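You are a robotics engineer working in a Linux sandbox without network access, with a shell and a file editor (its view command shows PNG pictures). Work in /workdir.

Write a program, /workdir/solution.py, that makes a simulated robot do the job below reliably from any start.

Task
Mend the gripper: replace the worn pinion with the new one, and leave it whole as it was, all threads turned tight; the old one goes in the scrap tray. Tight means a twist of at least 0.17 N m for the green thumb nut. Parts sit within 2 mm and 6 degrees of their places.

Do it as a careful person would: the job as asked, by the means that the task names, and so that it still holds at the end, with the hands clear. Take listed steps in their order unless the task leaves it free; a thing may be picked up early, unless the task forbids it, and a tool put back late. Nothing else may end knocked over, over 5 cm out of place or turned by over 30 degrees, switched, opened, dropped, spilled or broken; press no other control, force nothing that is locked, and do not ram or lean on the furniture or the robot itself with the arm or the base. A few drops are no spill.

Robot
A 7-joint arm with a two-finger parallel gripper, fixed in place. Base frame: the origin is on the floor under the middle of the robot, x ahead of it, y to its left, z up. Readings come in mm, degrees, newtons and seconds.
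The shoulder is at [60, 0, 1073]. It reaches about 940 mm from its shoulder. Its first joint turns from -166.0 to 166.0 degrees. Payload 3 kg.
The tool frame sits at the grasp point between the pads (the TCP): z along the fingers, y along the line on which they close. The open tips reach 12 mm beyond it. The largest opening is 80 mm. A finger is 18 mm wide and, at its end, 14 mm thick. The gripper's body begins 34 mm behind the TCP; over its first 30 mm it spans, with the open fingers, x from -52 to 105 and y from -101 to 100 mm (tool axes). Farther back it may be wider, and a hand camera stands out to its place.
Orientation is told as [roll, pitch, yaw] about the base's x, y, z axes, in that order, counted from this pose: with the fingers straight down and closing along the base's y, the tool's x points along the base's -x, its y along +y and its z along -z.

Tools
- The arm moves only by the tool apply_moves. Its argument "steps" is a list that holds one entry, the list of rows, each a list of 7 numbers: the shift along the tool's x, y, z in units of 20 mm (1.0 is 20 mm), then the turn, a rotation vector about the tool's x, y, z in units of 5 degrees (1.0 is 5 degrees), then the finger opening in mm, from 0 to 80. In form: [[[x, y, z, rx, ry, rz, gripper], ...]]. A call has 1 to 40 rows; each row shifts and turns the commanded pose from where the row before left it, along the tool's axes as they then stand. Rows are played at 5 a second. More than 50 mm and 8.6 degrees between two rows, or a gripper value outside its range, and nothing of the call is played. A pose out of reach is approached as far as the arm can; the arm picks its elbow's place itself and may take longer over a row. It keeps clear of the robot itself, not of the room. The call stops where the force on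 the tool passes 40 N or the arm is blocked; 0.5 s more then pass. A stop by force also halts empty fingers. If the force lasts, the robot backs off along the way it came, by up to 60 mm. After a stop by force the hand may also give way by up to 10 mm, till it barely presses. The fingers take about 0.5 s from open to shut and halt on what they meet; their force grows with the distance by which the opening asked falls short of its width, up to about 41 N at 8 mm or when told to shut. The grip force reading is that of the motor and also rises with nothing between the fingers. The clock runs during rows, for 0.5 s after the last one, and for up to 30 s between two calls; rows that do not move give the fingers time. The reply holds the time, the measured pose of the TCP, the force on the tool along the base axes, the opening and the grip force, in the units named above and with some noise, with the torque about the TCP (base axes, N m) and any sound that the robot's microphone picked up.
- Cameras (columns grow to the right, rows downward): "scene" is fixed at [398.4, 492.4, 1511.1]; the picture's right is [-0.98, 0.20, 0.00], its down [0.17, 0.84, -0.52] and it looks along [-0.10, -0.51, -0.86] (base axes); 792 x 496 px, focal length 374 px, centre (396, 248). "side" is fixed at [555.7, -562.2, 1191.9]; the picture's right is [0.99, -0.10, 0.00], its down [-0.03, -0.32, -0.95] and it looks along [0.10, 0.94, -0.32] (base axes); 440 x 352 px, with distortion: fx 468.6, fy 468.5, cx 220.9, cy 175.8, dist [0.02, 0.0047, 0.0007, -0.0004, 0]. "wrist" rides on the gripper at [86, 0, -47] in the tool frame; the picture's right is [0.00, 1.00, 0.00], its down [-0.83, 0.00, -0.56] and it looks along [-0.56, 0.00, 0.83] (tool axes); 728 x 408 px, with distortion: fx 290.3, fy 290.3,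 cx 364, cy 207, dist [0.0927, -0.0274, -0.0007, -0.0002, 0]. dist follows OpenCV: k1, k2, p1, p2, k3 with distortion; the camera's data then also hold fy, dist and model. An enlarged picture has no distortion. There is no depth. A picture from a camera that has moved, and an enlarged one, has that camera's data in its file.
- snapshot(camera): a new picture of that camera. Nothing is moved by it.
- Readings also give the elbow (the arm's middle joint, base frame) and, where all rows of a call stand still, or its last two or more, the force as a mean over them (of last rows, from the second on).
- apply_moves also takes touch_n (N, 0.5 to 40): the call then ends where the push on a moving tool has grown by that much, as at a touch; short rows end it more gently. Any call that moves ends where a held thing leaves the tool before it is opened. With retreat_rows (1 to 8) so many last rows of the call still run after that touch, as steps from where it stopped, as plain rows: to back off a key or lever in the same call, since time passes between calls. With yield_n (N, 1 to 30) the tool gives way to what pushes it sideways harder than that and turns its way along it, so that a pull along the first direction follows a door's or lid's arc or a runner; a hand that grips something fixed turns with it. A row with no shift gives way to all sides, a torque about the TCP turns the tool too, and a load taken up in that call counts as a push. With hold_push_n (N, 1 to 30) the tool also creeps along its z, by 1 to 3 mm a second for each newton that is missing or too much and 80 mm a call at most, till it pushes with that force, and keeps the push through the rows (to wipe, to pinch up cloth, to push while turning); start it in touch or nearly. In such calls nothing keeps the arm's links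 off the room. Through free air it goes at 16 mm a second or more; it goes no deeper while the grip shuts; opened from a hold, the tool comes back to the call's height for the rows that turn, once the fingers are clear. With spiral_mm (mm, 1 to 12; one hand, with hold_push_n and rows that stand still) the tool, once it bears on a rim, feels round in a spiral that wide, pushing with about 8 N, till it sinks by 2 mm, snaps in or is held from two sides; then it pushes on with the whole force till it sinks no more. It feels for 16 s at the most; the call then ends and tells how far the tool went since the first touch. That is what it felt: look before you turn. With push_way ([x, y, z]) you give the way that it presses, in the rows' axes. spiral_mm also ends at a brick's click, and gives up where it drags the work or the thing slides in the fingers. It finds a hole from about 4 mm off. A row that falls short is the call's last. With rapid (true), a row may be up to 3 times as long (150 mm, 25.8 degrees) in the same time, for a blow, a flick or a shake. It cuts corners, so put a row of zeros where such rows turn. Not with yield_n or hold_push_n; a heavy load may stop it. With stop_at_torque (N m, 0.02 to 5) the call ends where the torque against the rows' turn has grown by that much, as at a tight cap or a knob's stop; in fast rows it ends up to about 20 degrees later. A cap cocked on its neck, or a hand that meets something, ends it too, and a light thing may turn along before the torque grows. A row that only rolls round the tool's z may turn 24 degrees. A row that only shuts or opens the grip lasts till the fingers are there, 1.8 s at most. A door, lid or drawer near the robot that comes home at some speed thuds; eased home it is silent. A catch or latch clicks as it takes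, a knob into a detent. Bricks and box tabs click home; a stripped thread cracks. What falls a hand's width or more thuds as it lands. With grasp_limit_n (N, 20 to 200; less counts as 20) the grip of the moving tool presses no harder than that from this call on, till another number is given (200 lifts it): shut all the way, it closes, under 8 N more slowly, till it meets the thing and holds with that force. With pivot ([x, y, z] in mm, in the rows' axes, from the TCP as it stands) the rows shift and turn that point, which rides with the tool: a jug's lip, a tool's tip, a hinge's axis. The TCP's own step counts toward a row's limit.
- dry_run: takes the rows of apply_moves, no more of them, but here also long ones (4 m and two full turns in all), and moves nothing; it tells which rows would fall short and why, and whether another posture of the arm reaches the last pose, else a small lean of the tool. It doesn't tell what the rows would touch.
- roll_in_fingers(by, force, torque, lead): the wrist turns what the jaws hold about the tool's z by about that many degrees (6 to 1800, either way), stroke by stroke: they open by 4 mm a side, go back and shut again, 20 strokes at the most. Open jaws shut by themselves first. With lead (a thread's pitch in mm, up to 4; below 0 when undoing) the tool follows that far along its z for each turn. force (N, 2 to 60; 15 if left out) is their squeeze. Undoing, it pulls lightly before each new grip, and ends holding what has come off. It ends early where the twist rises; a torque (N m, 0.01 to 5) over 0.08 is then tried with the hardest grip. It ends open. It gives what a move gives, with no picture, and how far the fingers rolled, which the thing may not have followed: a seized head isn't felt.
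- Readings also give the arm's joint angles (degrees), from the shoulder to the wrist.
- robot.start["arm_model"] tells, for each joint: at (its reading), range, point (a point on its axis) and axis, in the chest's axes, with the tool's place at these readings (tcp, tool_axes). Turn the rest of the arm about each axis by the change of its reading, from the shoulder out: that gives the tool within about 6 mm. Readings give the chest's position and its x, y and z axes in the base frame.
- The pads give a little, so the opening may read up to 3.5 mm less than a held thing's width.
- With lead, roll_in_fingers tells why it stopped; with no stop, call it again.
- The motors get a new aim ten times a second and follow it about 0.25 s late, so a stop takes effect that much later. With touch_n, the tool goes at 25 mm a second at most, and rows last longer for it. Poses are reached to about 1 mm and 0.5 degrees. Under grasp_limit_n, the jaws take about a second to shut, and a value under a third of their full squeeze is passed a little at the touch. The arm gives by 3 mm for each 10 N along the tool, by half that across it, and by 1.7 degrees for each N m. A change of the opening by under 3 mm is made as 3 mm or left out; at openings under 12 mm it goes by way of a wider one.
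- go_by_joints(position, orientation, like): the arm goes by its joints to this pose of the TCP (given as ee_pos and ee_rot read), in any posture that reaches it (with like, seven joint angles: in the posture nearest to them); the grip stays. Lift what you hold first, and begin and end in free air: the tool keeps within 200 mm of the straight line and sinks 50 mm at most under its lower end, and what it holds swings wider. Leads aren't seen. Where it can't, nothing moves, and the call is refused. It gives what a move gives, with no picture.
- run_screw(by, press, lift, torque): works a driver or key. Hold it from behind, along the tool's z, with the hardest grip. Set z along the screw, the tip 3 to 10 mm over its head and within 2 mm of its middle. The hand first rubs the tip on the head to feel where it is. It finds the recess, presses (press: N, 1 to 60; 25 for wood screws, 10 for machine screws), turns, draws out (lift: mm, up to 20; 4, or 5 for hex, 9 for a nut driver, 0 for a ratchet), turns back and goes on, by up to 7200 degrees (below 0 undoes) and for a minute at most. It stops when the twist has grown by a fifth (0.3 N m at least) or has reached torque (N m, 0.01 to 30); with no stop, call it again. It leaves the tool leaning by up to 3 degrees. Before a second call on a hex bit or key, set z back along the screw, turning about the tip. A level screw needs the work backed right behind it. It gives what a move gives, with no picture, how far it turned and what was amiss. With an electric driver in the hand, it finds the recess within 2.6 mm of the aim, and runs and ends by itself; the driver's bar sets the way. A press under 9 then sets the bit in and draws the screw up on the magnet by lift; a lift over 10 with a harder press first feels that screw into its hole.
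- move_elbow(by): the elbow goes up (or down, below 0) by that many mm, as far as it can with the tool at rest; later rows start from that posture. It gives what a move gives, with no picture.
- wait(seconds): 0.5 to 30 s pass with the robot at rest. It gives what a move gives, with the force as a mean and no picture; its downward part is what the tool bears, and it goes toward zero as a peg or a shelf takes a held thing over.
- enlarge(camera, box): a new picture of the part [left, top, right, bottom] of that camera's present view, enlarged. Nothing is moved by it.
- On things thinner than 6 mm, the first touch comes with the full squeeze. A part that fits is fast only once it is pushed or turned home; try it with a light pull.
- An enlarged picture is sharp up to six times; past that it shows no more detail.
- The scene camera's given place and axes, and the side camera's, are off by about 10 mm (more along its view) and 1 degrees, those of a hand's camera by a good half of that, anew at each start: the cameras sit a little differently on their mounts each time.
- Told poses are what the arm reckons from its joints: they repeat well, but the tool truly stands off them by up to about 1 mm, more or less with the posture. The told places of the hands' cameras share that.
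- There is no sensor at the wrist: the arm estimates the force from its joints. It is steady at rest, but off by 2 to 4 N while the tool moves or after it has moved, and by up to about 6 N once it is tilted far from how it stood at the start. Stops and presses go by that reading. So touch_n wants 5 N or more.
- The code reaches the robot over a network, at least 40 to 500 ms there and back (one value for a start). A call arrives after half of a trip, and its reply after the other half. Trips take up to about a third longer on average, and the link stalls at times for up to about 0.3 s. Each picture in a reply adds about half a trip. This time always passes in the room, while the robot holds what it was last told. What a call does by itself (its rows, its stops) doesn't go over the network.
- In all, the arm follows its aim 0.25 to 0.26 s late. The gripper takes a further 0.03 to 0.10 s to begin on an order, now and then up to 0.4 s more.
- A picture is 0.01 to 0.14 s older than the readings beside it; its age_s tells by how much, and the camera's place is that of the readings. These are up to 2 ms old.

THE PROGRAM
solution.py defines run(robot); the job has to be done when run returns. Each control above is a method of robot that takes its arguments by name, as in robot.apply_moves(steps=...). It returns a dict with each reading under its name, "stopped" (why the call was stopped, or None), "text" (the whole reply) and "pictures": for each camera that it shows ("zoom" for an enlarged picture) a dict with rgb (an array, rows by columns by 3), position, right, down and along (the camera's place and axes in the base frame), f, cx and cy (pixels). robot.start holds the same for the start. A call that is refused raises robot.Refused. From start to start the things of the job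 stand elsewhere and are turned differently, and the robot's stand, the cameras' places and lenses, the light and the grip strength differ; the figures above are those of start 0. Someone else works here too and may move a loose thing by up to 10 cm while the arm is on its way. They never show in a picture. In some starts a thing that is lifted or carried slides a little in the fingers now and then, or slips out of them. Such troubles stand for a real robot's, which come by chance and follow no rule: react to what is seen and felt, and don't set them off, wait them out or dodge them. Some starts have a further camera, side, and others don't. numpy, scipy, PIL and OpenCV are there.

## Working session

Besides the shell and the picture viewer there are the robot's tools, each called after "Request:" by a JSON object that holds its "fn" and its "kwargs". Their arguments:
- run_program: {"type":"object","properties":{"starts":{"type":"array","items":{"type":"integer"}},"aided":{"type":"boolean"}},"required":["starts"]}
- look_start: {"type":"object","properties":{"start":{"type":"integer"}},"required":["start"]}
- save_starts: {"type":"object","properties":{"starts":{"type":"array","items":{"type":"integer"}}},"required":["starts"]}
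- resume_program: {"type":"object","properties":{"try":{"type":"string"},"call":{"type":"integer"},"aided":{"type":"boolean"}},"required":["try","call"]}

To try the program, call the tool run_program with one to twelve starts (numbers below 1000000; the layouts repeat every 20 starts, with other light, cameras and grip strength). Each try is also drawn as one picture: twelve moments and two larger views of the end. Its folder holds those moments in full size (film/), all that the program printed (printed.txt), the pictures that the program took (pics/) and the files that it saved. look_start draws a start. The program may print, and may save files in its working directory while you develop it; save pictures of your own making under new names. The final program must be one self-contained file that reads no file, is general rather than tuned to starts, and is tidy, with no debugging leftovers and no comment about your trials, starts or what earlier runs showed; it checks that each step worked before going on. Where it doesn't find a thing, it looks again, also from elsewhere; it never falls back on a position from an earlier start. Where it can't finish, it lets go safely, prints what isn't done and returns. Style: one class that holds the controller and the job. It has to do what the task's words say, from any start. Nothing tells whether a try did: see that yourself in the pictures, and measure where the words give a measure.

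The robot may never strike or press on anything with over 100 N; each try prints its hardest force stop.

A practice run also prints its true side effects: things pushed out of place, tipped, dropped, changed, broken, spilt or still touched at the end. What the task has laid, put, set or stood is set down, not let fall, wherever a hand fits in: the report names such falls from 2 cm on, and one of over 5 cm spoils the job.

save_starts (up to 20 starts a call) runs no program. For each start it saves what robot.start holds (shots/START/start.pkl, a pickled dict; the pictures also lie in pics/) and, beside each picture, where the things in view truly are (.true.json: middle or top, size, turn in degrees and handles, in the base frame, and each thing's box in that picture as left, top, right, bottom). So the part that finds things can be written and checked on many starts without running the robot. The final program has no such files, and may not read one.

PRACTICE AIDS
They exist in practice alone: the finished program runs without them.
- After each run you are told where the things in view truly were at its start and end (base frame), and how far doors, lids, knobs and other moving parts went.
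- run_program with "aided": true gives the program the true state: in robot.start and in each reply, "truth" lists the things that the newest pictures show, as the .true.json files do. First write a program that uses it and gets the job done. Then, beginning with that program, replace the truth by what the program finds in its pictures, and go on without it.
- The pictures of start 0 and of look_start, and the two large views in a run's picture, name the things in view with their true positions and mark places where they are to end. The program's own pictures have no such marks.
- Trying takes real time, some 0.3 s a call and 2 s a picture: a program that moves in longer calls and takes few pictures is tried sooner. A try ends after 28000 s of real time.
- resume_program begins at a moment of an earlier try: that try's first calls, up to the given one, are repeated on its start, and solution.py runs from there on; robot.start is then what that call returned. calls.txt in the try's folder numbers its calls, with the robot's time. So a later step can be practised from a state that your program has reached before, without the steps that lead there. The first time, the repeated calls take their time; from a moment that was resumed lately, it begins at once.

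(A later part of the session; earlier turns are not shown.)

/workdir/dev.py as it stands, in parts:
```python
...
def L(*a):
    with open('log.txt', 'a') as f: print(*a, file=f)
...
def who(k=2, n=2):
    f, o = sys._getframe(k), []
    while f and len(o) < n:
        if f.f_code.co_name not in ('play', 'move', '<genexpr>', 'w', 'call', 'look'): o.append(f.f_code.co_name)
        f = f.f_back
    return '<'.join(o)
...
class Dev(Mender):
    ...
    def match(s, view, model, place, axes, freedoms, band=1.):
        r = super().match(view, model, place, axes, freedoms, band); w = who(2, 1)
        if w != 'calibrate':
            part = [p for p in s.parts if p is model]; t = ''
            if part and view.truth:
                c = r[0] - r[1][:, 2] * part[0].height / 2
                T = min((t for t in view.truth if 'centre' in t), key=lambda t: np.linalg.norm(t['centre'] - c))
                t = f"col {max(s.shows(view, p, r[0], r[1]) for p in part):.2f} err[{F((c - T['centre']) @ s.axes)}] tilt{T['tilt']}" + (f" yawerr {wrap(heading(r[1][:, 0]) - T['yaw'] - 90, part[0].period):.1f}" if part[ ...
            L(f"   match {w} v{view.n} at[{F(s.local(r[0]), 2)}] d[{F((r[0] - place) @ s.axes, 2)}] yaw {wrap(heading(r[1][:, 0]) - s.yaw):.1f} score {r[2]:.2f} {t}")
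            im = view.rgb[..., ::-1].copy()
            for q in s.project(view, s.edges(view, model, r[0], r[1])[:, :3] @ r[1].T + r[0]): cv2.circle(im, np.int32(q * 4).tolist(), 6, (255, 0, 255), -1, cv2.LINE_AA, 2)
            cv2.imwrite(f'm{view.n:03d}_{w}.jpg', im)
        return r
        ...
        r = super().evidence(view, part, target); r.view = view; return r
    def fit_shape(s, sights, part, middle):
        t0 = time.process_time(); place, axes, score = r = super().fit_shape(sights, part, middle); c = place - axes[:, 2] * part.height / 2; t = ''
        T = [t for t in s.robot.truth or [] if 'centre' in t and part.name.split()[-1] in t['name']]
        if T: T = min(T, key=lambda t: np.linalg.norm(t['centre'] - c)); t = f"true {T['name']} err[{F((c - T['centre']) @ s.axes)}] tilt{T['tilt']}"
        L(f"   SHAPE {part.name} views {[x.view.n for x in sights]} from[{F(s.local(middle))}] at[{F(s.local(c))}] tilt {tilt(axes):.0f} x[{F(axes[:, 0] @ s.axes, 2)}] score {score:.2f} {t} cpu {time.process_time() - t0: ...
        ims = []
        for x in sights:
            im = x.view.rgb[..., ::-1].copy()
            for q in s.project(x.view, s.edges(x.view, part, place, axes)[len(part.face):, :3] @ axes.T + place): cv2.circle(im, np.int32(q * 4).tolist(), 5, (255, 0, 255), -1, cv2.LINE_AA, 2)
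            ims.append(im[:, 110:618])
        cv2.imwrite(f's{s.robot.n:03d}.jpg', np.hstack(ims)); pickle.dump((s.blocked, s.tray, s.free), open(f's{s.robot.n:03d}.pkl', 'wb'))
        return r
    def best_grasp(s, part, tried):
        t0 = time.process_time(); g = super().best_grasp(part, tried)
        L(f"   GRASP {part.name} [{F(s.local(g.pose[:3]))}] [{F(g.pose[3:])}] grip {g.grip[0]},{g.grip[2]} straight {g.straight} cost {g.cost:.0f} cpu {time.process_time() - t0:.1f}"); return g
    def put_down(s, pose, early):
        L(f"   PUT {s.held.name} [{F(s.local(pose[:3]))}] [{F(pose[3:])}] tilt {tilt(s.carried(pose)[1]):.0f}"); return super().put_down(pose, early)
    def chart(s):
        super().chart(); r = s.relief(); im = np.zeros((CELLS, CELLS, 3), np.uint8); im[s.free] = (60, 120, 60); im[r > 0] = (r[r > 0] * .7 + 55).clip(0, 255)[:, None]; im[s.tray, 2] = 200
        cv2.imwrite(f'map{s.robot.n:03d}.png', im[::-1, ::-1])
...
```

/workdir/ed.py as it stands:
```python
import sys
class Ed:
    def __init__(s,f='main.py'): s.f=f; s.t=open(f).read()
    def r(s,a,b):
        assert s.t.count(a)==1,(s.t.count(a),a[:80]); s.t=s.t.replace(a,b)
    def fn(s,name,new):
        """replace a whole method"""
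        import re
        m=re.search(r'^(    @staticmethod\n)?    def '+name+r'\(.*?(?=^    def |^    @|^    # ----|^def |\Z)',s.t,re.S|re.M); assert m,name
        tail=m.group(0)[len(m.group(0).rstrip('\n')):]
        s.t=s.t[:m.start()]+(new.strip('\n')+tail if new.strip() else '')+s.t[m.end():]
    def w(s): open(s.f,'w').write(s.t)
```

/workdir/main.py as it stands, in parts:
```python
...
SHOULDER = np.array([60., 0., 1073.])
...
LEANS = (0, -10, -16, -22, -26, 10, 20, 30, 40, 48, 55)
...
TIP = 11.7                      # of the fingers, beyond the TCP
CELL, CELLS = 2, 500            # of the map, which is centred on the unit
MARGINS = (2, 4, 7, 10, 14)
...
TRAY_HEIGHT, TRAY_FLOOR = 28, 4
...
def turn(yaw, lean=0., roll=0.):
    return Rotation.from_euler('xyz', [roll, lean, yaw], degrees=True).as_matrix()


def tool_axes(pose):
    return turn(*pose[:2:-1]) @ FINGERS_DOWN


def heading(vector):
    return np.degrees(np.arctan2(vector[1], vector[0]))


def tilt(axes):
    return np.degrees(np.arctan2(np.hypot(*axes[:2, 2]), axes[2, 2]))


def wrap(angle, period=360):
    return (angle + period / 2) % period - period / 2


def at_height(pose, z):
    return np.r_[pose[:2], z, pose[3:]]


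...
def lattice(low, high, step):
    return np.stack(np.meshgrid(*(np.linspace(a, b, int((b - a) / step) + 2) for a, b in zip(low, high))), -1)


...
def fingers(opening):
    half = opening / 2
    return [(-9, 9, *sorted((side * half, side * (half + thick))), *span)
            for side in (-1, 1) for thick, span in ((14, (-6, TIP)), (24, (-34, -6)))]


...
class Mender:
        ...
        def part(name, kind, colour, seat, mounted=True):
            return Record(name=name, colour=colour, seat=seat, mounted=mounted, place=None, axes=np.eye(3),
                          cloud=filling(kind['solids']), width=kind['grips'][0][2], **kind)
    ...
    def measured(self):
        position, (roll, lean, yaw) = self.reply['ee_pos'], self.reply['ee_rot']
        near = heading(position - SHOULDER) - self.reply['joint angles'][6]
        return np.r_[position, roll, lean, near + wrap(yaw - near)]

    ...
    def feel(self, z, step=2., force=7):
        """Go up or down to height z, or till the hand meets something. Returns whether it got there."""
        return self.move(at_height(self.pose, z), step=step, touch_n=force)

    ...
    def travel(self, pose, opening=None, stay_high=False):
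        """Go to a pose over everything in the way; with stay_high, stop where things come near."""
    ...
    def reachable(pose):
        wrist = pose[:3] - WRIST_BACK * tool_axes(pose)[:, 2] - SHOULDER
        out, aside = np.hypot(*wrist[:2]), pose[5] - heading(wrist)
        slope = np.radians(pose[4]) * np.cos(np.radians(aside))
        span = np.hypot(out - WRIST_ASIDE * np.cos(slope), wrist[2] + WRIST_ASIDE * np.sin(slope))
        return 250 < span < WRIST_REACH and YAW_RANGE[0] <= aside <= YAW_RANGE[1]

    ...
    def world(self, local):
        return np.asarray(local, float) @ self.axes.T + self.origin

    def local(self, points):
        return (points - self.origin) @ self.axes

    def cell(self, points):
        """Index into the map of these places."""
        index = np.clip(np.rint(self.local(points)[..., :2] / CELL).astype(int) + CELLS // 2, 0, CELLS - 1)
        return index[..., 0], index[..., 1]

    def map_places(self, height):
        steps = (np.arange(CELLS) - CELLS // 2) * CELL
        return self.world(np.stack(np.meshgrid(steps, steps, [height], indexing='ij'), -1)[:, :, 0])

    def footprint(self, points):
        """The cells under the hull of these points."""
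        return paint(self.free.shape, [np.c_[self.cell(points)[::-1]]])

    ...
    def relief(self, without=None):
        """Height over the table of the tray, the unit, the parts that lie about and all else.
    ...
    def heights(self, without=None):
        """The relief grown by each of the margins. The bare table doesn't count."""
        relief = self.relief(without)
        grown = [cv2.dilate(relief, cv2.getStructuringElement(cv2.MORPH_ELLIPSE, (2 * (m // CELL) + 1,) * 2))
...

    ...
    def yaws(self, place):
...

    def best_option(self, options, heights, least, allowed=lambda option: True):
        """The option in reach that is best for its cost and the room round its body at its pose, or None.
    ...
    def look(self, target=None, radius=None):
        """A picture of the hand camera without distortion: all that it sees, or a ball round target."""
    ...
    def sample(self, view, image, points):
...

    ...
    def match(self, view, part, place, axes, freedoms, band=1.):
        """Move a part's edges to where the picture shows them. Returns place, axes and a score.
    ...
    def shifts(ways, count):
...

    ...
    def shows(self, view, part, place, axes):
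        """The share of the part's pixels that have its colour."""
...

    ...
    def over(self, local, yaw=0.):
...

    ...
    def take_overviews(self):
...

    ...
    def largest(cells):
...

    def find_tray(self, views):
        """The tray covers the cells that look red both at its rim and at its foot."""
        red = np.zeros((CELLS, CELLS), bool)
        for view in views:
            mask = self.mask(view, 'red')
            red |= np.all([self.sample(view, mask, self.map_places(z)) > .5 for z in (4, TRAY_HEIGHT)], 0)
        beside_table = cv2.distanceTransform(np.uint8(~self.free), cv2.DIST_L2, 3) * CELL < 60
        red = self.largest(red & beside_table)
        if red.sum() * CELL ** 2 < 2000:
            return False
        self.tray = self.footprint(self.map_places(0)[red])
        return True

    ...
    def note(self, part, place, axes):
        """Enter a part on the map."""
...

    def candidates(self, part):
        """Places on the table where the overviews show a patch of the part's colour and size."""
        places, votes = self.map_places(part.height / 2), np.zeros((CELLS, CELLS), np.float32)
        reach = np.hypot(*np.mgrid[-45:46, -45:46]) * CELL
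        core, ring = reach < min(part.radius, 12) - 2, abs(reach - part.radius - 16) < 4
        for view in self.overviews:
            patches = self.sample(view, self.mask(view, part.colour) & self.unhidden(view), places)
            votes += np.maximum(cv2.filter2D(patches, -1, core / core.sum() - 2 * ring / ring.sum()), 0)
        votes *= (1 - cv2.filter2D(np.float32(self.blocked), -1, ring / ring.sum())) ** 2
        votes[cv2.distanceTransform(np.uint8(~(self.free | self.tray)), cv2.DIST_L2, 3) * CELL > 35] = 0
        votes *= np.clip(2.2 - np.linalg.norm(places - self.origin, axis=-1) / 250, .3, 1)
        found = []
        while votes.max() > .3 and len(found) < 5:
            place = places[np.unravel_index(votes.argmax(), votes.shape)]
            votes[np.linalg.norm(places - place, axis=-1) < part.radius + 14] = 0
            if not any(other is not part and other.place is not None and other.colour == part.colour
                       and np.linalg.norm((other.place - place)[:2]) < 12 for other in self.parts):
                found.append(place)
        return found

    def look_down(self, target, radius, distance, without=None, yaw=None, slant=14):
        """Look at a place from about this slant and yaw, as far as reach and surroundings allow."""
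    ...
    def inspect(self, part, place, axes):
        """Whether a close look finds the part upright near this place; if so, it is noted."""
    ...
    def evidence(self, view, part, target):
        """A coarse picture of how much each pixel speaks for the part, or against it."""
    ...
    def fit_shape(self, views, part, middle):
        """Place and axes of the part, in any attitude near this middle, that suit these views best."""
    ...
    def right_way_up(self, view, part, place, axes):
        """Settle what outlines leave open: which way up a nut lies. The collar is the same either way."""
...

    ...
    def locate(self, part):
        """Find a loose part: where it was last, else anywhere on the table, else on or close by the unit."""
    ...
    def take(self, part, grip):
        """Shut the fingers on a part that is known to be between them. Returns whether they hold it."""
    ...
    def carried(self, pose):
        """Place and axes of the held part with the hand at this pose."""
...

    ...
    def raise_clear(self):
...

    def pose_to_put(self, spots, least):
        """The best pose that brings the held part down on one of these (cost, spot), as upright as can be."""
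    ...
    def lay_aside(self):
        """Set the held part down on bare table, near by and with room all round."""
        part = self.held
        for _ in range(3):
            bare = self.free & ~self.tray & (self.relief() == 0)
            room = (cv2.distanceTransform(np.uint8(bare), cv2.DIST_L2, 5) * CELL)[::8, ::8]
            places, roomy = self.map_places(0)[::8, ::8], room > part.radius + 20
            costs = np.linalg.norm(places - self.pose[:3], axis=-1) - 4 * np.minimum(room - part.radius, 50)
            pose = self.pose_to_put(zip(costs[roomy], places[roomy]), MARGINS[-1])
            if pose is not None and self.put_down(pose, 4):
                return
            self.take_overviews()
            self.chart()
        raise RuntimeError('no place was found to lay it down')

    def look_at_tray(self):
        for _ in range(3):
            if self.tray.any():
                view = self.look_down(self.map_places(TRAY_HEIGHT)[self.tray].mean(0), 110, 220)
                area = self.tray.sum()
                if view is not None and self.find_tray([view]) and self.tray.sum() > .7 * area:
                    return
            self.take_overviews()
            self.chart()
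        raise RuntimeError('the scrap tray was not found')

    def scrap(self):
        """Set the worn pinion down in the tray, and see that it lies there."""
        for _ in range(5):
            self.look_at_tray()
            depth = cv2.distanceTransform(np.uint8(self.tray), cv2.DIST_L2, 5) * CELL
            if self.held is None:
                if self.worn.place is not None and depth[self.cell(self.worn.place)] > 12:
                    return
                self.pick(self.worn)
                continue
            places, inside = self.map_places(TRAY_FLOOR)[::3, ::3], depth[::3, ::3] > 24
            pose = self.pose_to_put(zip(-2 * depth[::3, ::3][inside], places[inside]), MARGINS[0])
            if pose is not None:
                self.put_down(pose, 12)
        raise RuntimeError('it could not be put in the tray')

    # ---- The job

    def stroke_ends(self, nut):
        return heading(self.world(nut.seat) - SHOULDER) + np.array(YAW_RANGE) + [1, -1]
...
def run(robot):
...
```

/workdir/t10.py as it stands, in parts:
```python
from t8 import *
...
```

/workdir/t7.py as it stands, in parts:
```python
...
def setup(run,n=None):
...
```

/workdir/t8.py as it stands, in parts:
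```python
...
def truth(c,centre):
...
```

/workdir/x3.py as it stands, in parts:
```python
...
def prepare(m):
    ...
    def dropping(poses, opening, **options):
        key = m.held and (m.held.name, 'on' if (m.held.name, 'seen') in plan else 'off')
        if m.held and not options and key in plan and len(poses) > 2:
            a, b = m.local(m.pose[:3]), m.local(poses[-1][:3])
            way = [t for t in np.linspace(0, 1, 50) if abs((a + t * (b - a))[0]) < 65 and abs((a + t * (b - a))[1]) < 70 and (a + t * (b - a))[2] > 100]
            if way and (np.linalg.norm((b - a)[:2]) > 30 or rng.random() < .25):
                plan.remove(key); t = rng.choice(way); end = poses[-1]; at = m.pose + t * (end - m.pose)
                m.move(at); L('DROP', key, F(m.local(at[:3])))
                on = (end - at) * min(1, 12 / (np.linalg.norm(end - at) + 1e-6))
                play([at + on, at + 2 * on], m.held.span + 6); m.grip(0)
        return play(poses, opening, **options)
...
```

View /workdir/v/a.png

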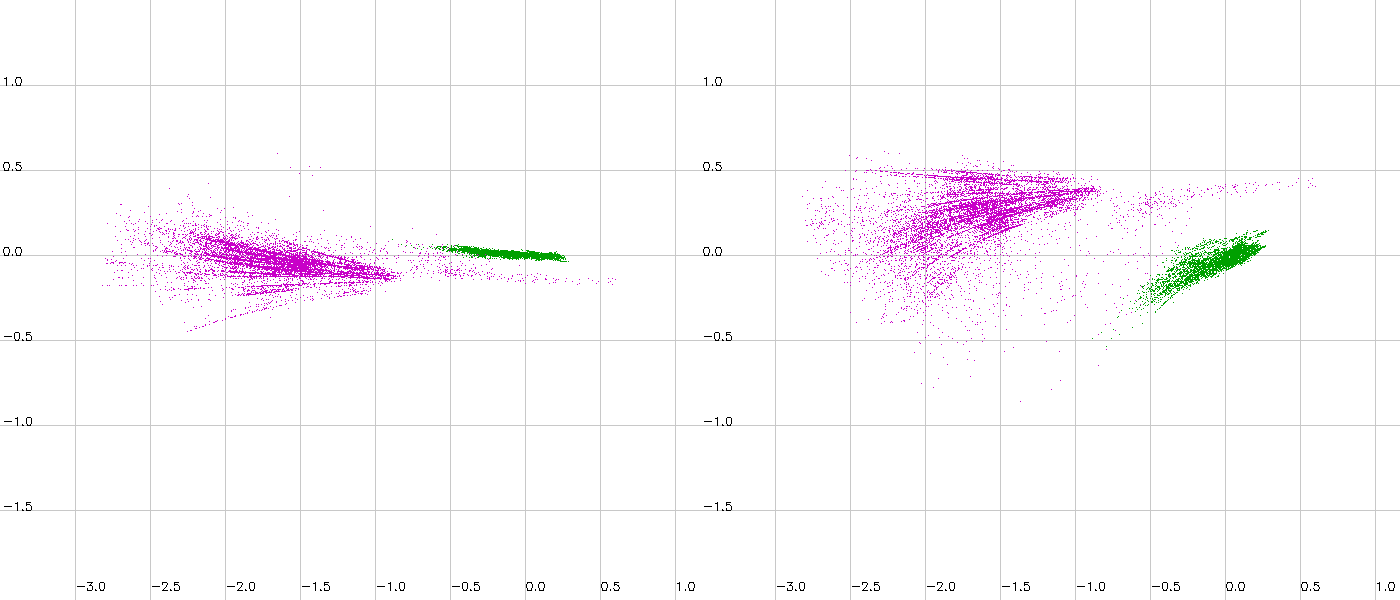

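```bash
cd /workdir && cat > e3.py <<'E'
from ed import Ed
e=Ed()
e.r("(abs(red) < .3) & (blue > -.15) & (light < -1.1),","(abs(red) < .35) & (blue > .45 * light + .4) & (light < -.7),")
e.fn('survey','''
    def survey(self, part, target, spread):
        """Look from several sides for the part, in any attitude and within spread mm of the target.

        Returns whether it was found; if so, it is noted.
        """
        outward, radius = heading(target - SHOULDER), spread + part.radius
        views = [self.look_down(target, radius, 125 + radius, part, outward + aside, slant)
                 for aside, slant in ((0, 14), (-90, 36), (0, 36), (90, 36), (180, 36))]
        views = [view for view in views if view is not None]
        sights = [self.evidence(view, part, target) for view in views]
        grid = lattice(at_height(target - spread, self.origin[2] + 4), at_height(target + spread, target[2] + 25), 3)
        grid = grid.reshape(len(grid), -1, 3)
        votes = sum(self.sample(sight, cv2.GaussianBlur(sight.votes, (0, 0), 6), grid) for sight in sights)
        if len(views) < 3 or votes.max() < 0:
            return False
        middle = grid[np.unravel_index(votes.argmax(), votes.shape)]
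        if spread > 2 * part.radius + 20:
            return self.survey(part, middle, 20)
        for seed in range(3):
            place, axes = self.right_way_up(views[0], part, *self.fit_shape(sights, part, middle, seed))
            if self.likeness(views, part, place, axes) > (.35 if part is self.bridge else .2):
                self.note(part, place, axes)
                top = self.floor(place) + part.height
                if tilt(axes) < 15 and abs(place[2] - top) < 3:
                    self.inspect(part, at_height(place, top), turn(heading(axes[:, 0])))
                return True
        return False
''')
e.r('''    def fit_shape(self, views, part, middle):
        """Place and axes of the part, in any attitude near this middle, that suit these views best."""
        sights, on_unit = [self.evidence(view, part, middle) for view in views], self.local(middle)[2] > 50
''','''    def fit_shape(self, sights, part, middle, seed):
        """Place and axes of the part, in any attitude near this middle, that suit this evidence best."""
        on_unit = self.local(middle)[2] > 50
''')
e.r("recombination=.9, seed=0, polish=False)","recombination=.9, seed=seed, polish=False)")
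e.r('''    def survey(self, part, target, spread):''','''    def likeness(self, views, part, place, axes):
        """How well the part's edges show in these views; zero if its colour doesn't."""
        if np.median([self.shows(view, part, place, axes) for view in views]) < .55:
            return 0.
        return np.mean([self.match(view, part, place, axes, self.shifts(view.axes[:2], 1))[2] for view in views])

    def survey(self, part, target, spread):''')
e.fn('grasps','''
    def grasps(self, part):
        """The ways to take a part where it is. Those that can't set it upright at once cost more."""
        ups = np.array([turn(0, lean)[2] for lean in LEANS])
        for grip, (slack, tight) in product(part.grips, ((14, 0), (8, 20))):
            site, way, width = grip
            axis, body = part.axes @ (Z if way is None else way), self.body(width + slack)
            for yaw, lean in product(self.yaws(part.place), LEANS):
                wanted = turn(yaw) @ Y
                line = wanted - axis * (axis @ wanted) if way is None else axis * (axis @ wanted)
                if np.linalg.norm(line) < .92 or abs(line[2]) > .35:
                    continue
                roll = np.degrees(np.arcsin(line[2] / np.linalg.norm(line) / np.cos(np.radians(lean))))
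                angles = np.r_[roll, lean, yaw + wrap(heading(line) - heading(turn(yaw, lean, roll) @ Y))]
                tool = turn(*angles[::-1])
                left = np.degrees(np.arccos(min((ups @ tool.T @ part.axes[:, 2]).max(), 1)))
                straight = grip is part.grips[0] and tilt(part.axes) == 0 == lean and (way is None or axis @ line < 0)
                cost = 60 * (not straight) + 3 * left + abs(lean) / 2 + abs(roll) + abs(yaw - self.pose[5]) / 20
                for back in [part.rise - site] if straight else (0, 3, 6, 8, 10, 11.5):
                    place = part.place + site * part.axes[:, 2] + back * tool[:, 2]
                    yield Record(cost=cost + tight + 2 * back, pose=np.r_[place, angles], body=body, grip=grip,
                                 opening=width + slack, straight=straight)
''')
e.fn('best_grasp','''
    def best_grasp(self, part):
        """The best grasp whose fingers come down clear of the part and of what it lies on."""
        cloud, floor = part.cloud @ part.axes.T + part.place, self.floor(part.place)
        swept = np.vstack([cloud - rise * Z for rise in range(0, 31, 6)])

        def allowed(grasp):
            axes = tool_axes(grasp.pose)
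            if min(self.hand @ axes[2]) + grasp.pose[2] < floor + 3 or min(grasp.body @ axes[2]) + grasp.pose[2] < floor + 1:
                return False
            x, y, z = ((swept - grasp.pose[:3]) @ axes).T
            return not ((abs(x) < 10) & (z < TIP + .5) & (z > -40) & ((abs(y) > grasp.grip[2] / 2 + 3) | (z < -31))).any()
        best = self.best_option(self.grasps(part), self.heights(part), MARGINS[0], allowed)
        if best is None:
            raise RuntimeError('there is no room to take it')
        return best
''')
e.fn('pick','''
    def pick(self, part):
        """Take a loose part. One that is to be fitted is laid anew till it can stand straight in the fingers."""
        for _ in range(12):
            self.locate(part)
            grasp = self.best_grasp(part)
            self.travel(grasp.pose, grasp.opening, stay_high=True)
            if self.feel(grasp.pose[2] + 8, 5):
                self.feel(grasp.pose[2])
            if self.measured()[2] > grasp.pose[2] + 2:
                self.missed.append(grasp.pose)
                continue
            if grasp.straight:
                view = self.look(part.place, min(part.radius, 25) + 10)
                place, _, score = self.match(view, part, part.place, part.axes, self.shifts([X, Y], 4))
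                if score < .15 or np.linalg.norm(place - part.place) > 3.5:
                    continue
            if not self.take(part, grasp.grip):
                continue
            if grasp.straight or part is self.worn:
                return
            self.raise_clear()
            self.lay_aside()
        raise RuntimeError('it could not be taken')
''')
e.r('''            foot = at_height(place - axes[:, 2] * part.height / 2, (body @ tool_axes(pose)[2]).min())
''','''            foot = at_height(place - axes[:, 2] * part.height / 2, (body @ tool_axes(pose)[2]).min())
            if (self.hand @ tool_axes(pose)[2]).min() < foot[2] + 3:
                continue
''')
e.r('''            floor = self.origin[2] + TRAY_FLOOR * self.tray[self.cell(place)]
            place, axes = at_height(place, floor + part.height), turn(heading(axes[:, 0]))''','''            place, axes = at_height(place, self.floor(place) + part.height), turn(heading(axes[:, 0]))''')
e.w()
E
python e3.py && python - <<'E'
t=open('/workdir/t10.py').read()
t=t[:t.index('    m,p=c.m')]+'''    m,p=c.m,c.part; S=[m.evidence(v,p,v.target) for v in c.views]
    if p is not m.bridge or c.n>360: continue
    for seed in range(2):
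        t0=time.time(); pl,ax=m.right_way_up(c.views[0],p,*m.fit_shape(S,p,c.middle,seed)); ce=pl-ax[:,2]*p.height/2; T=truth(c,ce)
        print(c.run[5:],c.n,p.name,m.local(ce).round(1),f'tilt {tilt(ax):.0f} true',T and T['tilt'],T and ((ce-T['centre'])@m.axes).round(1),'shows',np.round([m.shows(v,p,pl,ax) for v in c.views],2),f'like {m.likeness(c.views,p,pl,ax):.2f} {time.time()-t0:.0f}s',flush=True)
'''
open('/workdir/t10.py','w').write(t)
E
(OMP_NUM_THREADS=1 python t10.py 0 > v/o0.txt 2>&1 &  OMP_NUM_THREADS=1 python t10.py 1 > v/o1.txt 2>&1; wait); cat v/o0.txt v/o1.txt | sort
```

```text
017_start1 151 bridge [  34.1 -210.    19.5] tilt 0 true 0 [0.1 0.6 0.1] shows [0.9  0.63 0.84 0.87 0.8 ] like 0.47 25s
017_start1 151 bridge [  34.4 -211.    19.6] tilt 1 true 0 [ 0.3 -0.4  0.2] shows [0.91 0.63 0.86 0.86 0.8 ] like 0.39 23s
017_start4 142 bridge [ 96.4 353.2  19.7] tilt 175 true 90 [107.3 320.8 -66.5] shows [0.87 0.19 0.81 0.75 0.25] like 0.28 23s
017_start4 142 bridge [ 97.3 353.3  19.9] tilt 174 true 90 [108.2 321.  -66.3] shows [0.88 0.19 0.81 0.75 0.25] like 0.31 16s
017_start4 152 bridge [124.5 353.7  20.3] tilt 173 true 90 [135.3 321.4 -65.9] shows [0.82 0.14 0.94 0.69 0.41] like 0.34 13s
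017_start4 152 bridge [124.6 353.7  19.7] tilt 175 true 90 [135.4 321.3 -66.5] shows [0.82 0.14 0.94 0.7  0.41] like 0.35 10s
017_start4 195 bridge [-10.2  33.4  87. ] tilt 93 true 90 [0.6 1.  0.8] shows [0.88 0.44 0.69 0.86 0.8 ] like 0.46 13s
017_start4 195 bridge [-10.3  33.3  86.9] tilt 93 true 90 [0.6 0.9 0.7] shows [0.89 0.44 0.69 0.87 0.81] like 0.46 9s
017_start4 211 bridge [ 95.  348.4  18.9] tilt 122 true 90 [105.8 316.1 -67.3] shows [0.87 0.08 0.75 0.75 0.2 ] like 0.16 23s
017_start4 211 bridge [ 95.5 352.8  20.1] tilt 174 true 90 [106.4 320.5 -66.1] shows [0.9  0.19 0.77 0.74 0.24] like 0.30 13s
017_start4 221 bridge [132.  354.6  19.9] tilt 174 true 90 [142.8 322.3 -66.3] shows [0.94 0.15 0.95 0.71 0.47] like 0.31 11s
017_start4 221 bridge [132.3 354.1  20. ] tilt 174 true 90 [143.1 321.7 -66.2] shows [0.95 0.15 0.94 0.72 0.46] like 0.32 8s
017_start4 265 bridge [-10.3  33.5  86.9] tilt 93 true 90 [0.6 1.2 0.7] shows [0.89 0.45 0.7  0.87 0.8 ] like 0.48 15s
017_start4 265 bridge [-10.5  33.4  86.3] tilt 92 true 90 [0.3 1.1 0.1] shows [0.88 0.44 0.71 0.87 0.79] like 0.51 15s
017_start4 287 bridge [ 94.6 350.2  19.5] tilt 125 true 90 [105.5 317.9 -66.7] shows [0.82 0.09 0.81 0.75 0.25] like 0.15 21s
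017_start4 287 bridge [ 96.9 353.   20.3] tilt 172 true 90 [107.7 320.7 -65.9] shows [0.86 0.19 0.85 0.74 0.26] like 0.29 19s
017_start4 297 bridge [116.1 353.9  20.2] tilt 174 true 90 [127.  321.5 -66. ] shows [0.94 0.14 0.96 0.72 0.43] like 0.33 26s
017_start4 297 bridge [116.9 353.7  20.2] tilt 172 true 90 [127.7 321.4 -66. ] shows [0.94 0.14 0.96 0.71 0.42] like 0.29 19s
017_start4 340 bridge [ 6.1 23.9 85.3] tilt 88 true 90 [16.9 -8.4 -0.9] shows [0.72 0.39 0.73 0.81 0.67] like 0.28 15s
017_start4 340 bridge [-10.3  33.5  86.4] tilt 93 true 90 [0.6 1.2 0.2] shows [0.88 0.45 0.7  0.86 0.82] like 0.47 16s
017_start4 356 bridge [ 76.4 354.4  19.2] tilt 178 true 90 [ 87.2 322.1 -67. ] shows [0.91 0.16 0.88 0.63 0.36] like 0.29 14s
017_start4 356 bridge [ 78.2 353.8  19.8] tilt 176 true 90 [ 89.1 321.5 -66.4] shows [0.91 0.16 0.89 0.64 0.34] like 0.31 24s
```

```bash
cd /workdir && cat > e4.py <<'E'
from ed import Ed
e=Ed()
e.r('''        votes[cv2.distanceTransform(np.uint8(~(self.free | self.tray)), cv2.DIST_L2, 3) * CELL > 35] = 0
''','''        votes *= (self.depth(~(self.free | self.tray)) < 35) & (self.depth(self.footprint(places[self.free])) > 8)
''')
e.r('''        beside_table = cv2.distanceTransform(np.uint8(~self.free), cv2.DIST_L2, 3) * CELL < 60
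        red = self.largest(red & beside_table)
''','''        red = self.largest(red & (self.depth(~self.free) < 60))
''')
e.r('''            bare = self.free & ~self.tray & (self.relief() == 0)
            room = (cv2.distanceTransform(np.uint8(bare), cv2.DIST_L2, 5) * CELL)[::8, ::8]
''','''            room = self.depth(self.free & ~self.tray & (self.relief() == 0))[::8, ::8]
''')
e.r('''    def find_tray(self, views):''','''    @staticmethod
    def depth(cells):
        """How far each of these cells is from the nearest other one."""
        return cv2.distanceTransform(np.uint8(cells), cv2.DIST_L2, 5) * CELL

    def find_tray(self, views):''')
e.fn('look_at_tray','''
    def look_at_tray(self):
        """Put the tray on the map as a close look shows it. Returns that view."""
        for _ in range(3):
            if self.tray.any():
                view = self.look_down(self.map_places(TRAY_HEIGHT)[self.tray].mean(0), 110, 220)
                area = self.tray.sum()
                if view is not None and self.find_tray([view]) and self.tray.sum() > .7 * area:
                    return view
            self.take_overviews()
            self.chart()
        raise RuntimeError('the scrap tray was not found')
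''')
e.fn('scrap','''
    def scrap(self):
        """Set the worn pinion down in the tray, and see that it lies there."""
        worn = self.worn
        for _ in range(5):
            view, depth = self.look_at_tray(), self.depth(self.tray)
            if self.held:
                places, inside = self.map_places(TRAY_FLOOR)[::3, ::3], depth[::3, ::3] > 24
                pose = self.pose_to_put(zip(-2 * depth[::3, ::3][inside], places[inside]), MARGINS[0])
                if pose is not None:
                    self.put_down(pose, 12)
                continue
            if worn.place is None or self.shows(view, worn, worn.place, worn.axes) < .3:
                self.locate(worn)
            if depth[self.cell(worn.place)] > 8:
                return
            self.pick(worn)
        raise RuntimeError('it could not be put in the tray')
''')
e.w()
e=Ed('dev.py')
e.r('''    def fit_shape(s, sights, part, middle):
        t0 = time.process_time(); place, axes, score = r = super().fit_shape(sights, part, middle); c =''','''    def shows(s, view, part, place, axes):
        r = super().shows(view, part, place, axes)
        if who(2, 1) == 'scrap': L(f'   shows in tray {r:.2f}')
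        return r
    def fit_shape(s, sights, part, middle, seed):
        s.t0 = time.process_time(); s.middle = middle; return super().fit_shape(sights, part, middle, seed)
    def likeness(s, views, part, place, axes):
        t0, middle = s.t0, s.middle; sights = [Record(view=v) for v in views]; score = r = super().likeness(views, part, place, axes); c =''')
e.r("if w != 'calibrate':","if w not in ('calibrate', 'likeness', '<listcomp>'):")
e.r("def best_grasp(s, part, tried):","def best_grasp(s, part):")
e.r("super().best_grasp(part, tried)","super().best_grasp(part)")
e.r("straight {g.straight} cost","open {g.opening} straight {g.straight} cost")
e.w()
e=Ed('x3.py')
e.r("on = (end - at) * min(1, 12 / (np.linalg.norm(end - at) + 1e-6))","on = (end - at) * min(1, 12 / (np.linalg.norm((end - at)[:3]) + 1e-6), 6 / (np.linalg.norm((end - at)[3:]) + 1e-6))")
e.w()
E
python e4.py && cat > t13.py <<'E'
from t7 import *
def plan(m,part):
    t0=time.time()
    try: g=m.best_grasp(part); print(part.name,m.local(g.pose[:3]).round(1),g.pose[3:].round(),g.grip[0],g.opening,round(g.cost),f'{time.time()-t0:.1f}s'); 
    except RuntimeError as x: print(part.name,x,f'{time.time()-t0:.1f}s'); return
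    part.span=g.grip[2]; back=tool_axes(g.pose).T; part.hand_axes=back@part.axes; part.hand_place=back@(part.place-g.pose[:3]); keep=part.place; part.place=None; m.held=part; m.opening=0
    p=m.pose_to_put([(0,m.world([-150,0,0])),(0,m.world([-150,-100,0]))],14); print('   put',None if p is None else (m.local(p[:3]).round(1),p[3:].round(),round(tilt(m.carried(p)[1]))))
    m.held=None; part.place=None
m=setup('runs/018_start36')
for p in m.parts: p.place=None
m.note(m.new,m.world([-38,80,22]),m.axes); plan(m,m.new)
m.note(m.new,m.world([74,-46,22]),m.axes); plan(m,m.new)
n=m.nuts[0]
m.note(n,m.world([60,-30,13]),m.axes); plan(m,n)
m.note(n,m.world([25,-150,0]),turn(0,180)); plan(m,n)
m.note(n,m.world([25,-150,12]),turn(30,90)); plan(m,n)
m.note(m.new,m.world([25,-150,0]),turn(0,180)); plan(m,m.new)
m.note(m.new,m.world([25,-150,16]),turn(70,90)); plan(m,m.new)
m.note(m.collar,m.world([25,-150,10]),turn(70,90)); plan(m,m.collar)
m.new.place=m.world(m.new.seat); m.note(m.collar,m.world([8.5,-22,76]),turn(m.yaw+90,29)); plan(m,m.collar)
m.note(m.bridge,m.world([-10,14,87]),turn(m.yaw-13,0,93)); plan(m,m.bridge)
m.note(m.bridge,m.world([-10,-170,0]),turn(m.yaw-13,15,180)); plan(m,m.bridge)
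E
python t13.py
```

```text
new pinion [-40.4  83.7  26. ] [  0. -26. -12.] -5 30 96 15.9s
   put (array([-154.4,    0.4,   26. ]), array([  0., -26.,  40.]), 0)
new pinion [ 77.5 -48.6  26. ] [  0. -26. 188.] -5 30 100 13.7s
   put (array([-154.4,    0.4,   26. ]), array([  0., -26.,  40.]), 0)
near nut there is no room to take it 14.8s
near nut [  23.1 -152.5   15.6] [ -0. -16.  98.] -4.5 37 421 2.4s
   put (array([-146.8, -106.8,   19. ]), array([  0.,  55., -20.]), 109)
near nut [  23.6 -149.6   17.2] [ 0. 30. 30.] -4.5 37 189 0.7s
   put (array([-1.51e+02,  1.00e-01,  1.73e+01]), array([  0., -22.,  40.]), 38)
new pinion [  24.2 -151.1   19.7] [ -0. -26.  98.] -17 45 379 0.8s
   put (array([-146.6, -107.2,   18.6]), array([  0.,  48., -20.]), 106)
new pinion [  15.  -154.7   16. ] [ -0.   0. 160.] -11 36 335 6.9s
   put (array([-150. ,   -0. ,   15.9]), array([ 0.,  0., 40.]), 90)
collar [  20.9 -151.9   13. ] [ -0.   0. 160.] -4.5 23 341 4.4s
   put (array([-150.,    0.,   13.]), array([ 0.,  0., 40.]), 90)
collar there is no room to take it 18.2s
bridge [ -2.8  45.1 100.2] [ -0.   0. 122.] -32 64 200 4.2s
   put (array([-151.6,   16.9,   21.2]), array([  0.,  55., 140.]), 38)
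bridge [ 1.000e-01 -1.757e+02  4.160e+01] [ 16. -16. 117.] -32 64 435 5.5s
   put (array([-152. ,   20.9,   27.3]), array([  0.,  55., 140.]), 108)
```

```bash
cd /workdir && cat > e5.py <<'E'
from ed import Ed
e=Ed()
e.r("MARGINS = (2, 4, 7, 10, 14)","MARGINS = (0, 2, 4, 7, 10, 14)")
e.fn('clearance','''
    def clearance(self, pose, body, heights):
        """The widest of the margins that the body keeps at this pose, or -1."""
        points = body @ tool_axes(pose).T + pose[:3]
        cells = self.cell(points)
        return max((m for m, h in zip(MARGINS, heights) if (h[cells] <= points[:, 2]).all()), default=-1)
''')
e.r("cost = option.cost + 3 * (MARGINS[-1] - room) + 100 * (room < MARGINS[1])","cost = option.cost + 3 * (MARGINS[-1] - room) + 50 * max(4 - room, 0)")
e.r('''            if min(self.hand @ axes[2]) + grasp.pose[2] < floor + 3 or min(grasp.body @ axes[2]) + grasp.pose[2] < floor + 1:
''','''            if min((self.hand @ axes[2]).min() - 3, (grasp.body @ axes[2]).min() - 1) < floor - grasp.pose[2]:
''')
e.r("self.heights(part), MARGINS[0], allowed)","self.heights(part), 0, allowed)")
e.r("places[inside]), MARGINS[0])","places[inside]), 2)")
e.r('''            cost = 4 * tilt(axes) + awkward / 2 + abs(yaw - self.pose[5]) / 20
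''','''            outward = axes[:2, 2] @ self.axes[:2, 0]
            cost = 4 * tilt(axes) + 20 * outward + awkward / 2 + abs(yaw - self.pose[5]) / 20
''')
e.r('''        """The best pose that brings the held part down on one of these (cost, spot), as upright as can be."""''','''        """The best pose that brings the held part down on one of these (cost, spot).

        The part is as upright as can be; if it has to tip, then toward the robot, where it is easiest to right.
        """''')
e.r('''            costs = np.linalg.norm(places - self.pose[:3], axis=-1) - 4 * np.minimum(room - part.radius, 50)
''','''            enough = 50 if tilt(part.hand_axes) > 179 else 100
            costs = np.linalg.norm(places - self.pose[:3], axis=-1) - 4 * np.minimum(room - part.radius, enough)
''')
e.w()
E
python e5.py; python t13.py
```

```text
new pinion [-40.4  83.7  26. ] [  0. -26. -12.] -5 30 96 5.2s
   put (array([-154.4,    0.4,   26. ]), array([  0., -26.,  40.]), 0)
new pinion [ 77.5 -48.6  26. ] [  0. -26. 188.] -5 30 100 3.3s
   put (array([-154.4,    0.4,   26. ]), array([  0., -26.,  40.]), 0)
near nut there is no room to take it 3.5s
near nut [  23.1 -152.5   15.6] [ -0. -16.  98.] -4.5 37 421 0.5s
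   put (array([-146.8, -106.8,   19. ]), array([  0.,  55., -20.]), 109)
near nut [  23.6 -149.6   17.2] [ 0. 30. 30.] -4.5 37 189 0.2s
   put (array([-149.6, -100.9,   17.3]), array([  0., -22., 160.]), 38)
new pinion [  24.2 -151.1   19.7] [ -0. -26.  98.] -17 45 379 0.6s
   put (array([-146.6, -107.2,   18.6]), array([  0.,  48., -20.]), 106)
new pinion [  15.  -154.7   16. ] [ -0.   0. 160.] -11 36 335 1.8s
   put (array([-150. , -100. ,   15.9]), array([  0.,   0., -40.]), 90)
collar [  20.9 -151.9   13. ] [ -0.   0. 160.] -4.5 23 341 0.9s
   put (array([-150., -100.,   13.]), array([  0.,   0., -40.]), 90)
collar there is no room to take it 5.2s
bridge [ -2.8  45.1 100.2] [ -0.   0. 122.] -32 64 200 1.5s
   put (array([-151.6,   16.9,   21.2]), array([  0.,  55., 140.]), 38)
bridge [ 1.000e-01 -1.757e+02  4.160e+01] [ 16. -16. 117.] -32 64 435 2.2s
   put (array([-152. ,   20.9,   27.3]), array([  0.,  55., 140.]), 108)
```

```bash
cd /workdir && cat > t14.py <<'E'
from t7 import *
def why2(m,part):
    H=m.heights(part); rows=[]
    for g in m.grasps(part):
        axes=tool_axes(g.pose)
        if not m.reachable(g.pose) or min((m.hand @ axes[2]).min() - 3, (g.body @ axes[2]).min() - 1) < m.origin[2] - g.pose[2]: continue
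        P=g.body@axes.T+g.pose[:3]; d=H[0][m.cell(P)]-P[:,2]; bad=d>0
        rows.append((bad.sum(),round(d.max(),1),g.grip[0],g.opening,g.pose[3:].round()-[0,0,round(m.yaw)],m.local(g.pose[:3]).round(1),m.local(P[bad]).mean(0).round() if bad.any() else None))
    rows.sort(key=lambda r:r[0])
    for r in rows[:6]: print(r)
m=setup('runs/018_start36')
for p in m.parts: p.place=None
n=m.nuts[0]
m.note(n,m.world([60,-30,13]),m.axes); why2(m,n); n.place=None
m.new.place=m.world(m.new.seat); m.note(m.collar,m.world([8.5,-22,76]),turn(m.yaw+90,29)); why2(m,m.collar)
E
python t14.py
```

```text
(np.int64(4), np.float64(47.2), -4.5, 31, array([  0.,  30., -16.]), array([ 65.5, -31.6,  18.5]), array([59., -5., 14.]))
(np.int64(5), np.float64(47.2), -4.5, 37, array([  0.,  30., -16.]), array([ 65.5, -31.6,  18.5]), array([59., -7., 14.]))
(np.int64(5), np.float64(13.1), -4.5, 31, array([  0.,  20., -26.]), array([ 63.5, -31.7,  19.3]), array([ 0., -1., 81.]))
(np.int64(5), np.float64(13.3), -4.5, 31, array([  0.,  30., -26.]), array([ 65.2, -32.5,  18.5]), array([45., -5., 99.]))
(np.int64(6), np.float64(50.0), -4.5, 37, array([  0.,  20., -26.]), array([ 63.1, -31.5,  17.9]), array([10., -2., 68.]))
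(np.int64(6), np.float64(48.6), -4.5, 37, array([  0.,  20., -26.]), array([ 63.5, -31.7,  19.3]), array([10., -2., 70.]))
(np.int64(9), np.float64(1.4), -4.5, 33, array([ 2., 10., 93.]), array([  8.7, -22.2,  83.4]), array([ 15., -17.,  70.]))
(np.int64(9), np.float64(1.3), -4.5, 27, array([ 2., 10., 93.]), array([  8.7, -22.2,  83.4]), array([ 14., -17.,  70.]))
(np.int64(12), np.float64(6.4), -4.5, 33, array([ 1.,  0., 93.]), array([  8.8, -24.2,  83.6]), array([  1., -45., 119.]))
(np.int64(12), np.float64(6.4), -4.5, 27, array([ 1.,  0., 93.]), array([  8.8, -24.2,  83.6]), array([  1., -45., 119.]))
(np.int64(13), np.float64(2.2), -4.5, 33, array([-3., 10., 84.]), array([  8.1, -22.1,  83.4]), array([-14.,  -8.,  78.]))
(np.int64(14), np.float64(2.0), -4.5, 27, array([-3., 10., 84.]), array([  8.1, -22.1,  83.4]), array([-9., -9., 78.]))
```

```bash
cd /workdir && cat > e6.py <<'E'
from ed import Ed
e=Ed()
e.fn('grasps','''
    def grasps(self, part):
        """The ways to take a part where it is. Those that can't set it upright at once cost more, as do
        those with little slack in the opening, or with the TCP far back from the site or beside it.
        """
        ups = np.array([turn(0, lean)[2] for lean in LEANS])
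        for grip in part.grips:
            site, way, width = grip
            axis = part.axes @ (Z if way is None else way)
            bodies = {slack: self.body(width + slack) for slack in (14, 8)}
            for yaw, lean in product(self.yaws(part.place), LEANS):
                wanted = turn(yaw) @ Y
                line = wanted - axis * (axis @ wanted) if way is None else axis * (axis @ wanted)
                if np.linalg.norm(line) < .92 or abs(line[2]) > .35:
                    continue
                roll = np.degrees(np.arcsin(line[2] / np.linalg.norm(line) / np.cos(np.radians(lean))))
                angles = np.r_[roll, lean, yaw + wrap(heading(line) - heading(turn(yaw, lean, roll) @ Y))]
                tool = turn(*angles[::-1])
                left = np.degrees(np.arccos(min((ups @ tool.T @ part.axes[:, 2]).max(), 1)))
                cost = 3 * left + abs(lean) / 2 + abs(roll) + abs(yaw - self.pose[5]) / 20
                square = grip is part.grips[0] and tilt(part.axes) == 0 == lean and (way is None or axis @ line < 0)
                for slack, beside in ((14, 0), (8, 0), (8, -6), (8, 6)):
                    straight = square and not beside
                    for back in [part.rise - site] if straight else (0, 3, 6, 8, 10, 11.5, 13):
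                        place = part.place + site * part.axes[:, 2] + tool @ [beside, 0, back]
                        extra = 60 * (not straight) + 3 * (14 - slack) + 8 * abs(beside) + 30 * max(back - 11, 0)
                        yield Record(cost=cost + extra + 2 * back, pose=np.r_[place, angles], body=bodies[slack],
                                     grip=grip, opening=width + slack, straight=straight)
''')
e.fn('best_option','''
    def best_option(self, options, heights, least, allowed=lambda option: True):
        """The option in reach that is best for its cost and the room round its body at its pose, or None.

        Poses like one at which the hand has failed are passed over.
        """
        best, lowest_cost = None, np.inf
        for option in sorted(options, key=lambda option: option.cost):
            if option.cost >= lowest_cost:
                break
            room = self.clearance(option.pose, option.body, heights)
            cost = option.cost + 3 * (MARGINS[-1] - room) + 50 * max(4 - room, 0)
            if (room >= least and cost < lowest_cost and self.reachable(option.pose) and allowed(option)
                    and all(np.linalg.norm(option.pose - pose) > 12 for pose in self.missed)):
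                best, lowest_cost = option, cost
        return best
''')
e.r('''            if not self.take(part, grasp.grip):
                continue
            if grasp.straight or''','''            if not self.take(part, grasp.grip):
                self.missed.append(grasp.pose)
                continue
            if grasp.straight or''')
e.w()
E
python e6.py; python t13.py; python - <<'E'
from t7 import *
m=setup('runs/018_start36'); print(m.hand.shape, m.body(30).shape)
E
```

```text
new pinion [-40.4  83.7  26. ] [  0. -26. -12.] -5 30 96 13.3s
   put (array([-154.4,    0.4,   26. ]), array([  0., -26.,  40.]), 0)
new pinion [ 77.5 -48.6  26. ] [  0. -26. 188.] -5 30 100 7.9s
   put (array([-154.4,    0.4,   26. ]), array([  0., -26.,  40.]), 0)
near nut [ 71.3 -33.2  16.8] [ 0. 30. 29.] -4.5 31 228 17.9s
   put (array([-145. , -110.6,   16.8]), array([  0.,  30., -20.]), 0)
near nut [  24.2 -151.5   14.3] [ -0. -10. 108.] -4.5 37 433 4.8s
   put (array([-147.5, -105.2,   18.7]), array([  0.,  48., -20.]), 122)
near nut [  23.6 -149.6   17.2] [ 0. 30. 30.] -4.5 37 189 1.1s
   put (array([-149.6, -100.9,   17.3]), array([  0., -22., 160.]), 38)
new pinion [  24.2 -151.1   19.7] [ -0. -26.  98.] -17 45 379 1.0s
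   put (array([-146.6, -107.2,   18.6]), array([  0.,  48., -20.]), 106)
new pinion [  15.  -154.7   16. ] [ -0.   0. 160.] -11 36 335 6.3s
   put (array([-150. , -100. ,   15.9]), array([  0.,   0., -40.]), 90)
collar [  20.9 -151.9   13. ] [ -0.   0. 160.] -4.5 23 341 3.5s
   put (array([-150., -100.,   13.]), array([  0.,   0., -40.]), 90)
collar there is no room to take it 12.8s
bridge [-2.8 45.1 98.7] [ -0.   0. 122.] -32 64 197 4.8s
   put (array([-151.5,   15.6,   20.3]), array([  0.,  55., 140.]), 38)
bridge [ 1.000e-01 -1.742e+02  4.040e+01] [ 15. -10. 119.] -32 64 447 9.3s
   put (array([-151.8,   19.2,   28.7]), array([  0.,  55., 140.]), 115)
(11086, 3) (11550, 3)
```

```bash
cd /workdir && cat > e7.py <<'E'
from ed import Ed
e=Ed()
e.fn('clearance','''
    def clearance(self, pose, body, heights):
        """The widest of the margins that the body keeps at this pose, or -1."""
        points = body @ tool_axes(pose).T + pose[:3]
        cells = self.cell(points)
        return max((m for m, h in zip(MARGINS, heights) if (h[cells] <= points[:, 2]).all()), default=-1)
''')
e.fn('best_option','''
    def best_option(self, options, heights, least, allowed=lambda option: True):
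        """The option in reach that is best for its cost and the room round its body at its pose, or None.

        Poses like one at which the hand has failed are passed over.
        """
        best, lowest_cost = None, np.inf

        def full_cost(option, body):
            room = self.clearance(option.pose, body, heights)
            return option.cost + 3 * (MARGINS[-1] - room) + 50 * max(4 - room, 0) if room >= least else np.inf
        for option in sorted(options, key=lambda option: option.cost):
            if (option.cost < lowest_cost and full_cost(option, option.body[::23]) < lowest_cost
                    and self.reachable(option.pose) and allowed(option)
                    and all(np.linalg.norm(option.pose - pose) > 12 for pose in self.missed)):
                cost = full_cost(option, option.body)
                if cost < lowest_cost:
                    best, lowest_cost = option, cost
        return best
''')
e.fn
e.r('''def turn(yaw, lean=0., roll=0.):
    return Rotation.from_euler('xyz', [roll, lean, yaw], degrees=True).as_matrix()
''','''@lru_cache(4096)
def turn(yaw, lean=0., roll=0.):
    return Rotation.from_euler('xyz', [roll, lean, yaw], degrees=True).as_matrix()
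''')
e.r("from itertools import","from functools import lru_cache\nfrom itertools import")
e.w()
E
python e7.py; cat >> t13.py <<'E'
m.note(n,m.world([-150,-100,0]),turn(0,180)); plan(m,n)
m.note(n,m.world([-150,-100,12]),turn(m.yaw+180,90)); plan(m,n)
m.note(m.new,m.world([-150,-100,16]),turn(m.yaw+180,90)); plan(m,m.new)
m.note(m.collar,m.world([-150,-100,10]),turn(m.yaw+180,90)); plan(m,m.collar)
E
python t13.py; python t14.py
```

```text
new pinion [-40.4  83.7  26. ] [  0. -26. -12.] -5 30 96 1.8s
   put (array([-154.4,    0.4,   26. ]), array([  0., -26.,  40.]), 0)
new pinion [ 77.5 -48.6  26. ] [  0. -26. 188.] -5 30 100 1.9s
   put (array([-154.4,    0.4,   26. ]), array([  0., -26.,  40.]), 0)
near nut [ 71.3 -33.2  16.8] [ 0. 30. 29.] -4.5 31 228 3.5s
   put (array([-145. , -110.6,   16.8]), array([  0.,  30., -20.]), 0)
near nut [  24.2 -151.5   14.3] [ -0. -10. 108.] -4.5 37 433 1.2s
   put (array([-147.5, -105.2,   18.7]), array([  0.,  48., -20.]), 122)
near nut [  23.6 -149.6   17.2] [ 0. 30. 30.] -4.5 37 189 0.6s
   put (array([-149.6, -100.9,   17.3]), array([  0., -22., 160.]), 38)
new pinion [  24.2 -151.1   19.7] [ -0. -26.  98.] -17 45 379 0.8s
   put (array([-146.6, -107.2,   18.6]), array([  0.,  48., -20.]), 106)
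new pinion [  15.  -154.7   16. ] [ -0.   0. 160.] -11 36 335 1.0s
   put (array([-150. , -100. ,   15.9]), array([  0.,   0., -40.]), 90)
collar [  20.9 -151.9   13. ] [ -0.   0. 160.] -4.5 23 341 0.6s
   put (array([-150., -100.,   13.]), array([  0.,   0., -40.]), 90)
collar there is no room to take it 2.8s
bridge [-2.8 45.1 98.7] [ -0.   0. 122.] -32 64 197 1.8s
   put (array([-151.5,   15.6,   20.3]), array([  0.,  55., 140.]), 38)
bridge [ 1.000e-01 -1.742e+02  4.040e+01] [ 15. -10. 119.] -32 64 447 2.6s
   put (array([-151.8,   19.2,   28.7]), array([  0.,  55., 140.]), 115)
near nut [-151.7 -100.    14.3] [ -0. -10.  44.] -4.5 37 430 1.3s
   put (array([-147.5, -105.2,   18.7]), array([  0.,  48., -20.]), 122)
near nut [-149.  -100.    19.2] [  0. -26.  45.] -4.5 37 116 0.3s
   put (array([-147.7, -104.9,   15.8]), array([  0.,  48., -20.]), 16)
new pinion [-133. -100.   16.] [  0. -22.  45.] -17 45 110 0.3s
   put (array([-149.1, -101.9,   14.5]), array([  0.,  48., -20.]), 20)
collar [-149.9 -100.    19. ] [  0. -26.  45.] -4.5 33 120 0.2s
   put (array([-146.8, -106.7,   14.5]), array([  0.,  48., -20.]), 16)
(np.int64(0), np.float64(-6.2), -4.5, 31, array([  0.,  30., -16.]), array([ 71.3, -33.2,  16.8]), None)
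(np.int64(2), np.float64(23.9), -4.5, 31, array([  0., -22., 144.]), array([ 67.5, -35.5,  15.5]), array([53., -4., 84.]))
(np.int64(2), np.float64(22.5), -4.5, 31, array([  0., -22., 144.]), array([ 68. , -35.8,  16.9]), array([53., -4., 86.]))
(np.int64(2), np.float64(21.1), -4.5, 31, array([  0., -22., 144.]), array([ 68.5, -36.1,  18.3]), array([54., -4., 87.]))
(np.int64(2), np.float64(17.2), -4.5, 31, array([  0., -26., 144.]), array([ 64.6, -33.3,  20.2]), array([54., -4., 91.]))
(np.int64(3), np.float64(12.1), -4.5, 31, array([  0.,  20., -26.]), array([ 68.6, -34.2,  17.3]), array([-1.,  1., 82.]))
(np.int64(0), np.float64(-0.3), -4.5, 27, array([ 1.,  0., 93.]), array([  8.5, -18.2,  83.6]), None)
(np.int64(0), np.float64(-1.8), -4.5, 27, array([ 1.,  0., 93.]), array([  8.6, -18.2,  85.1]), None)
(np.int64(0), np.float64(-0.1), -4.5, 33, array([ 2., 10., 93.]), array([  8.7, -21.9,  84.9]), None)
(np.int64(0), np.float64(-0.2), -4.5, 27, array([ 2., 10., 93.]), array([  8.7, -21.9,  84.9]), None)
(np.int64(2), np.float64(7.3), -4.5, 27, array([-3.,  0., 85.]), array([  8.4, -18.2,  85. ]), array([-4., -8., 75.]))
(np.int64(4), np.float64(1.4), -4.5, 27, array([-3., 10., 84.]), array([  7.5, -27.8,  85.9]), array([ -1., -43., 123.]))
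```

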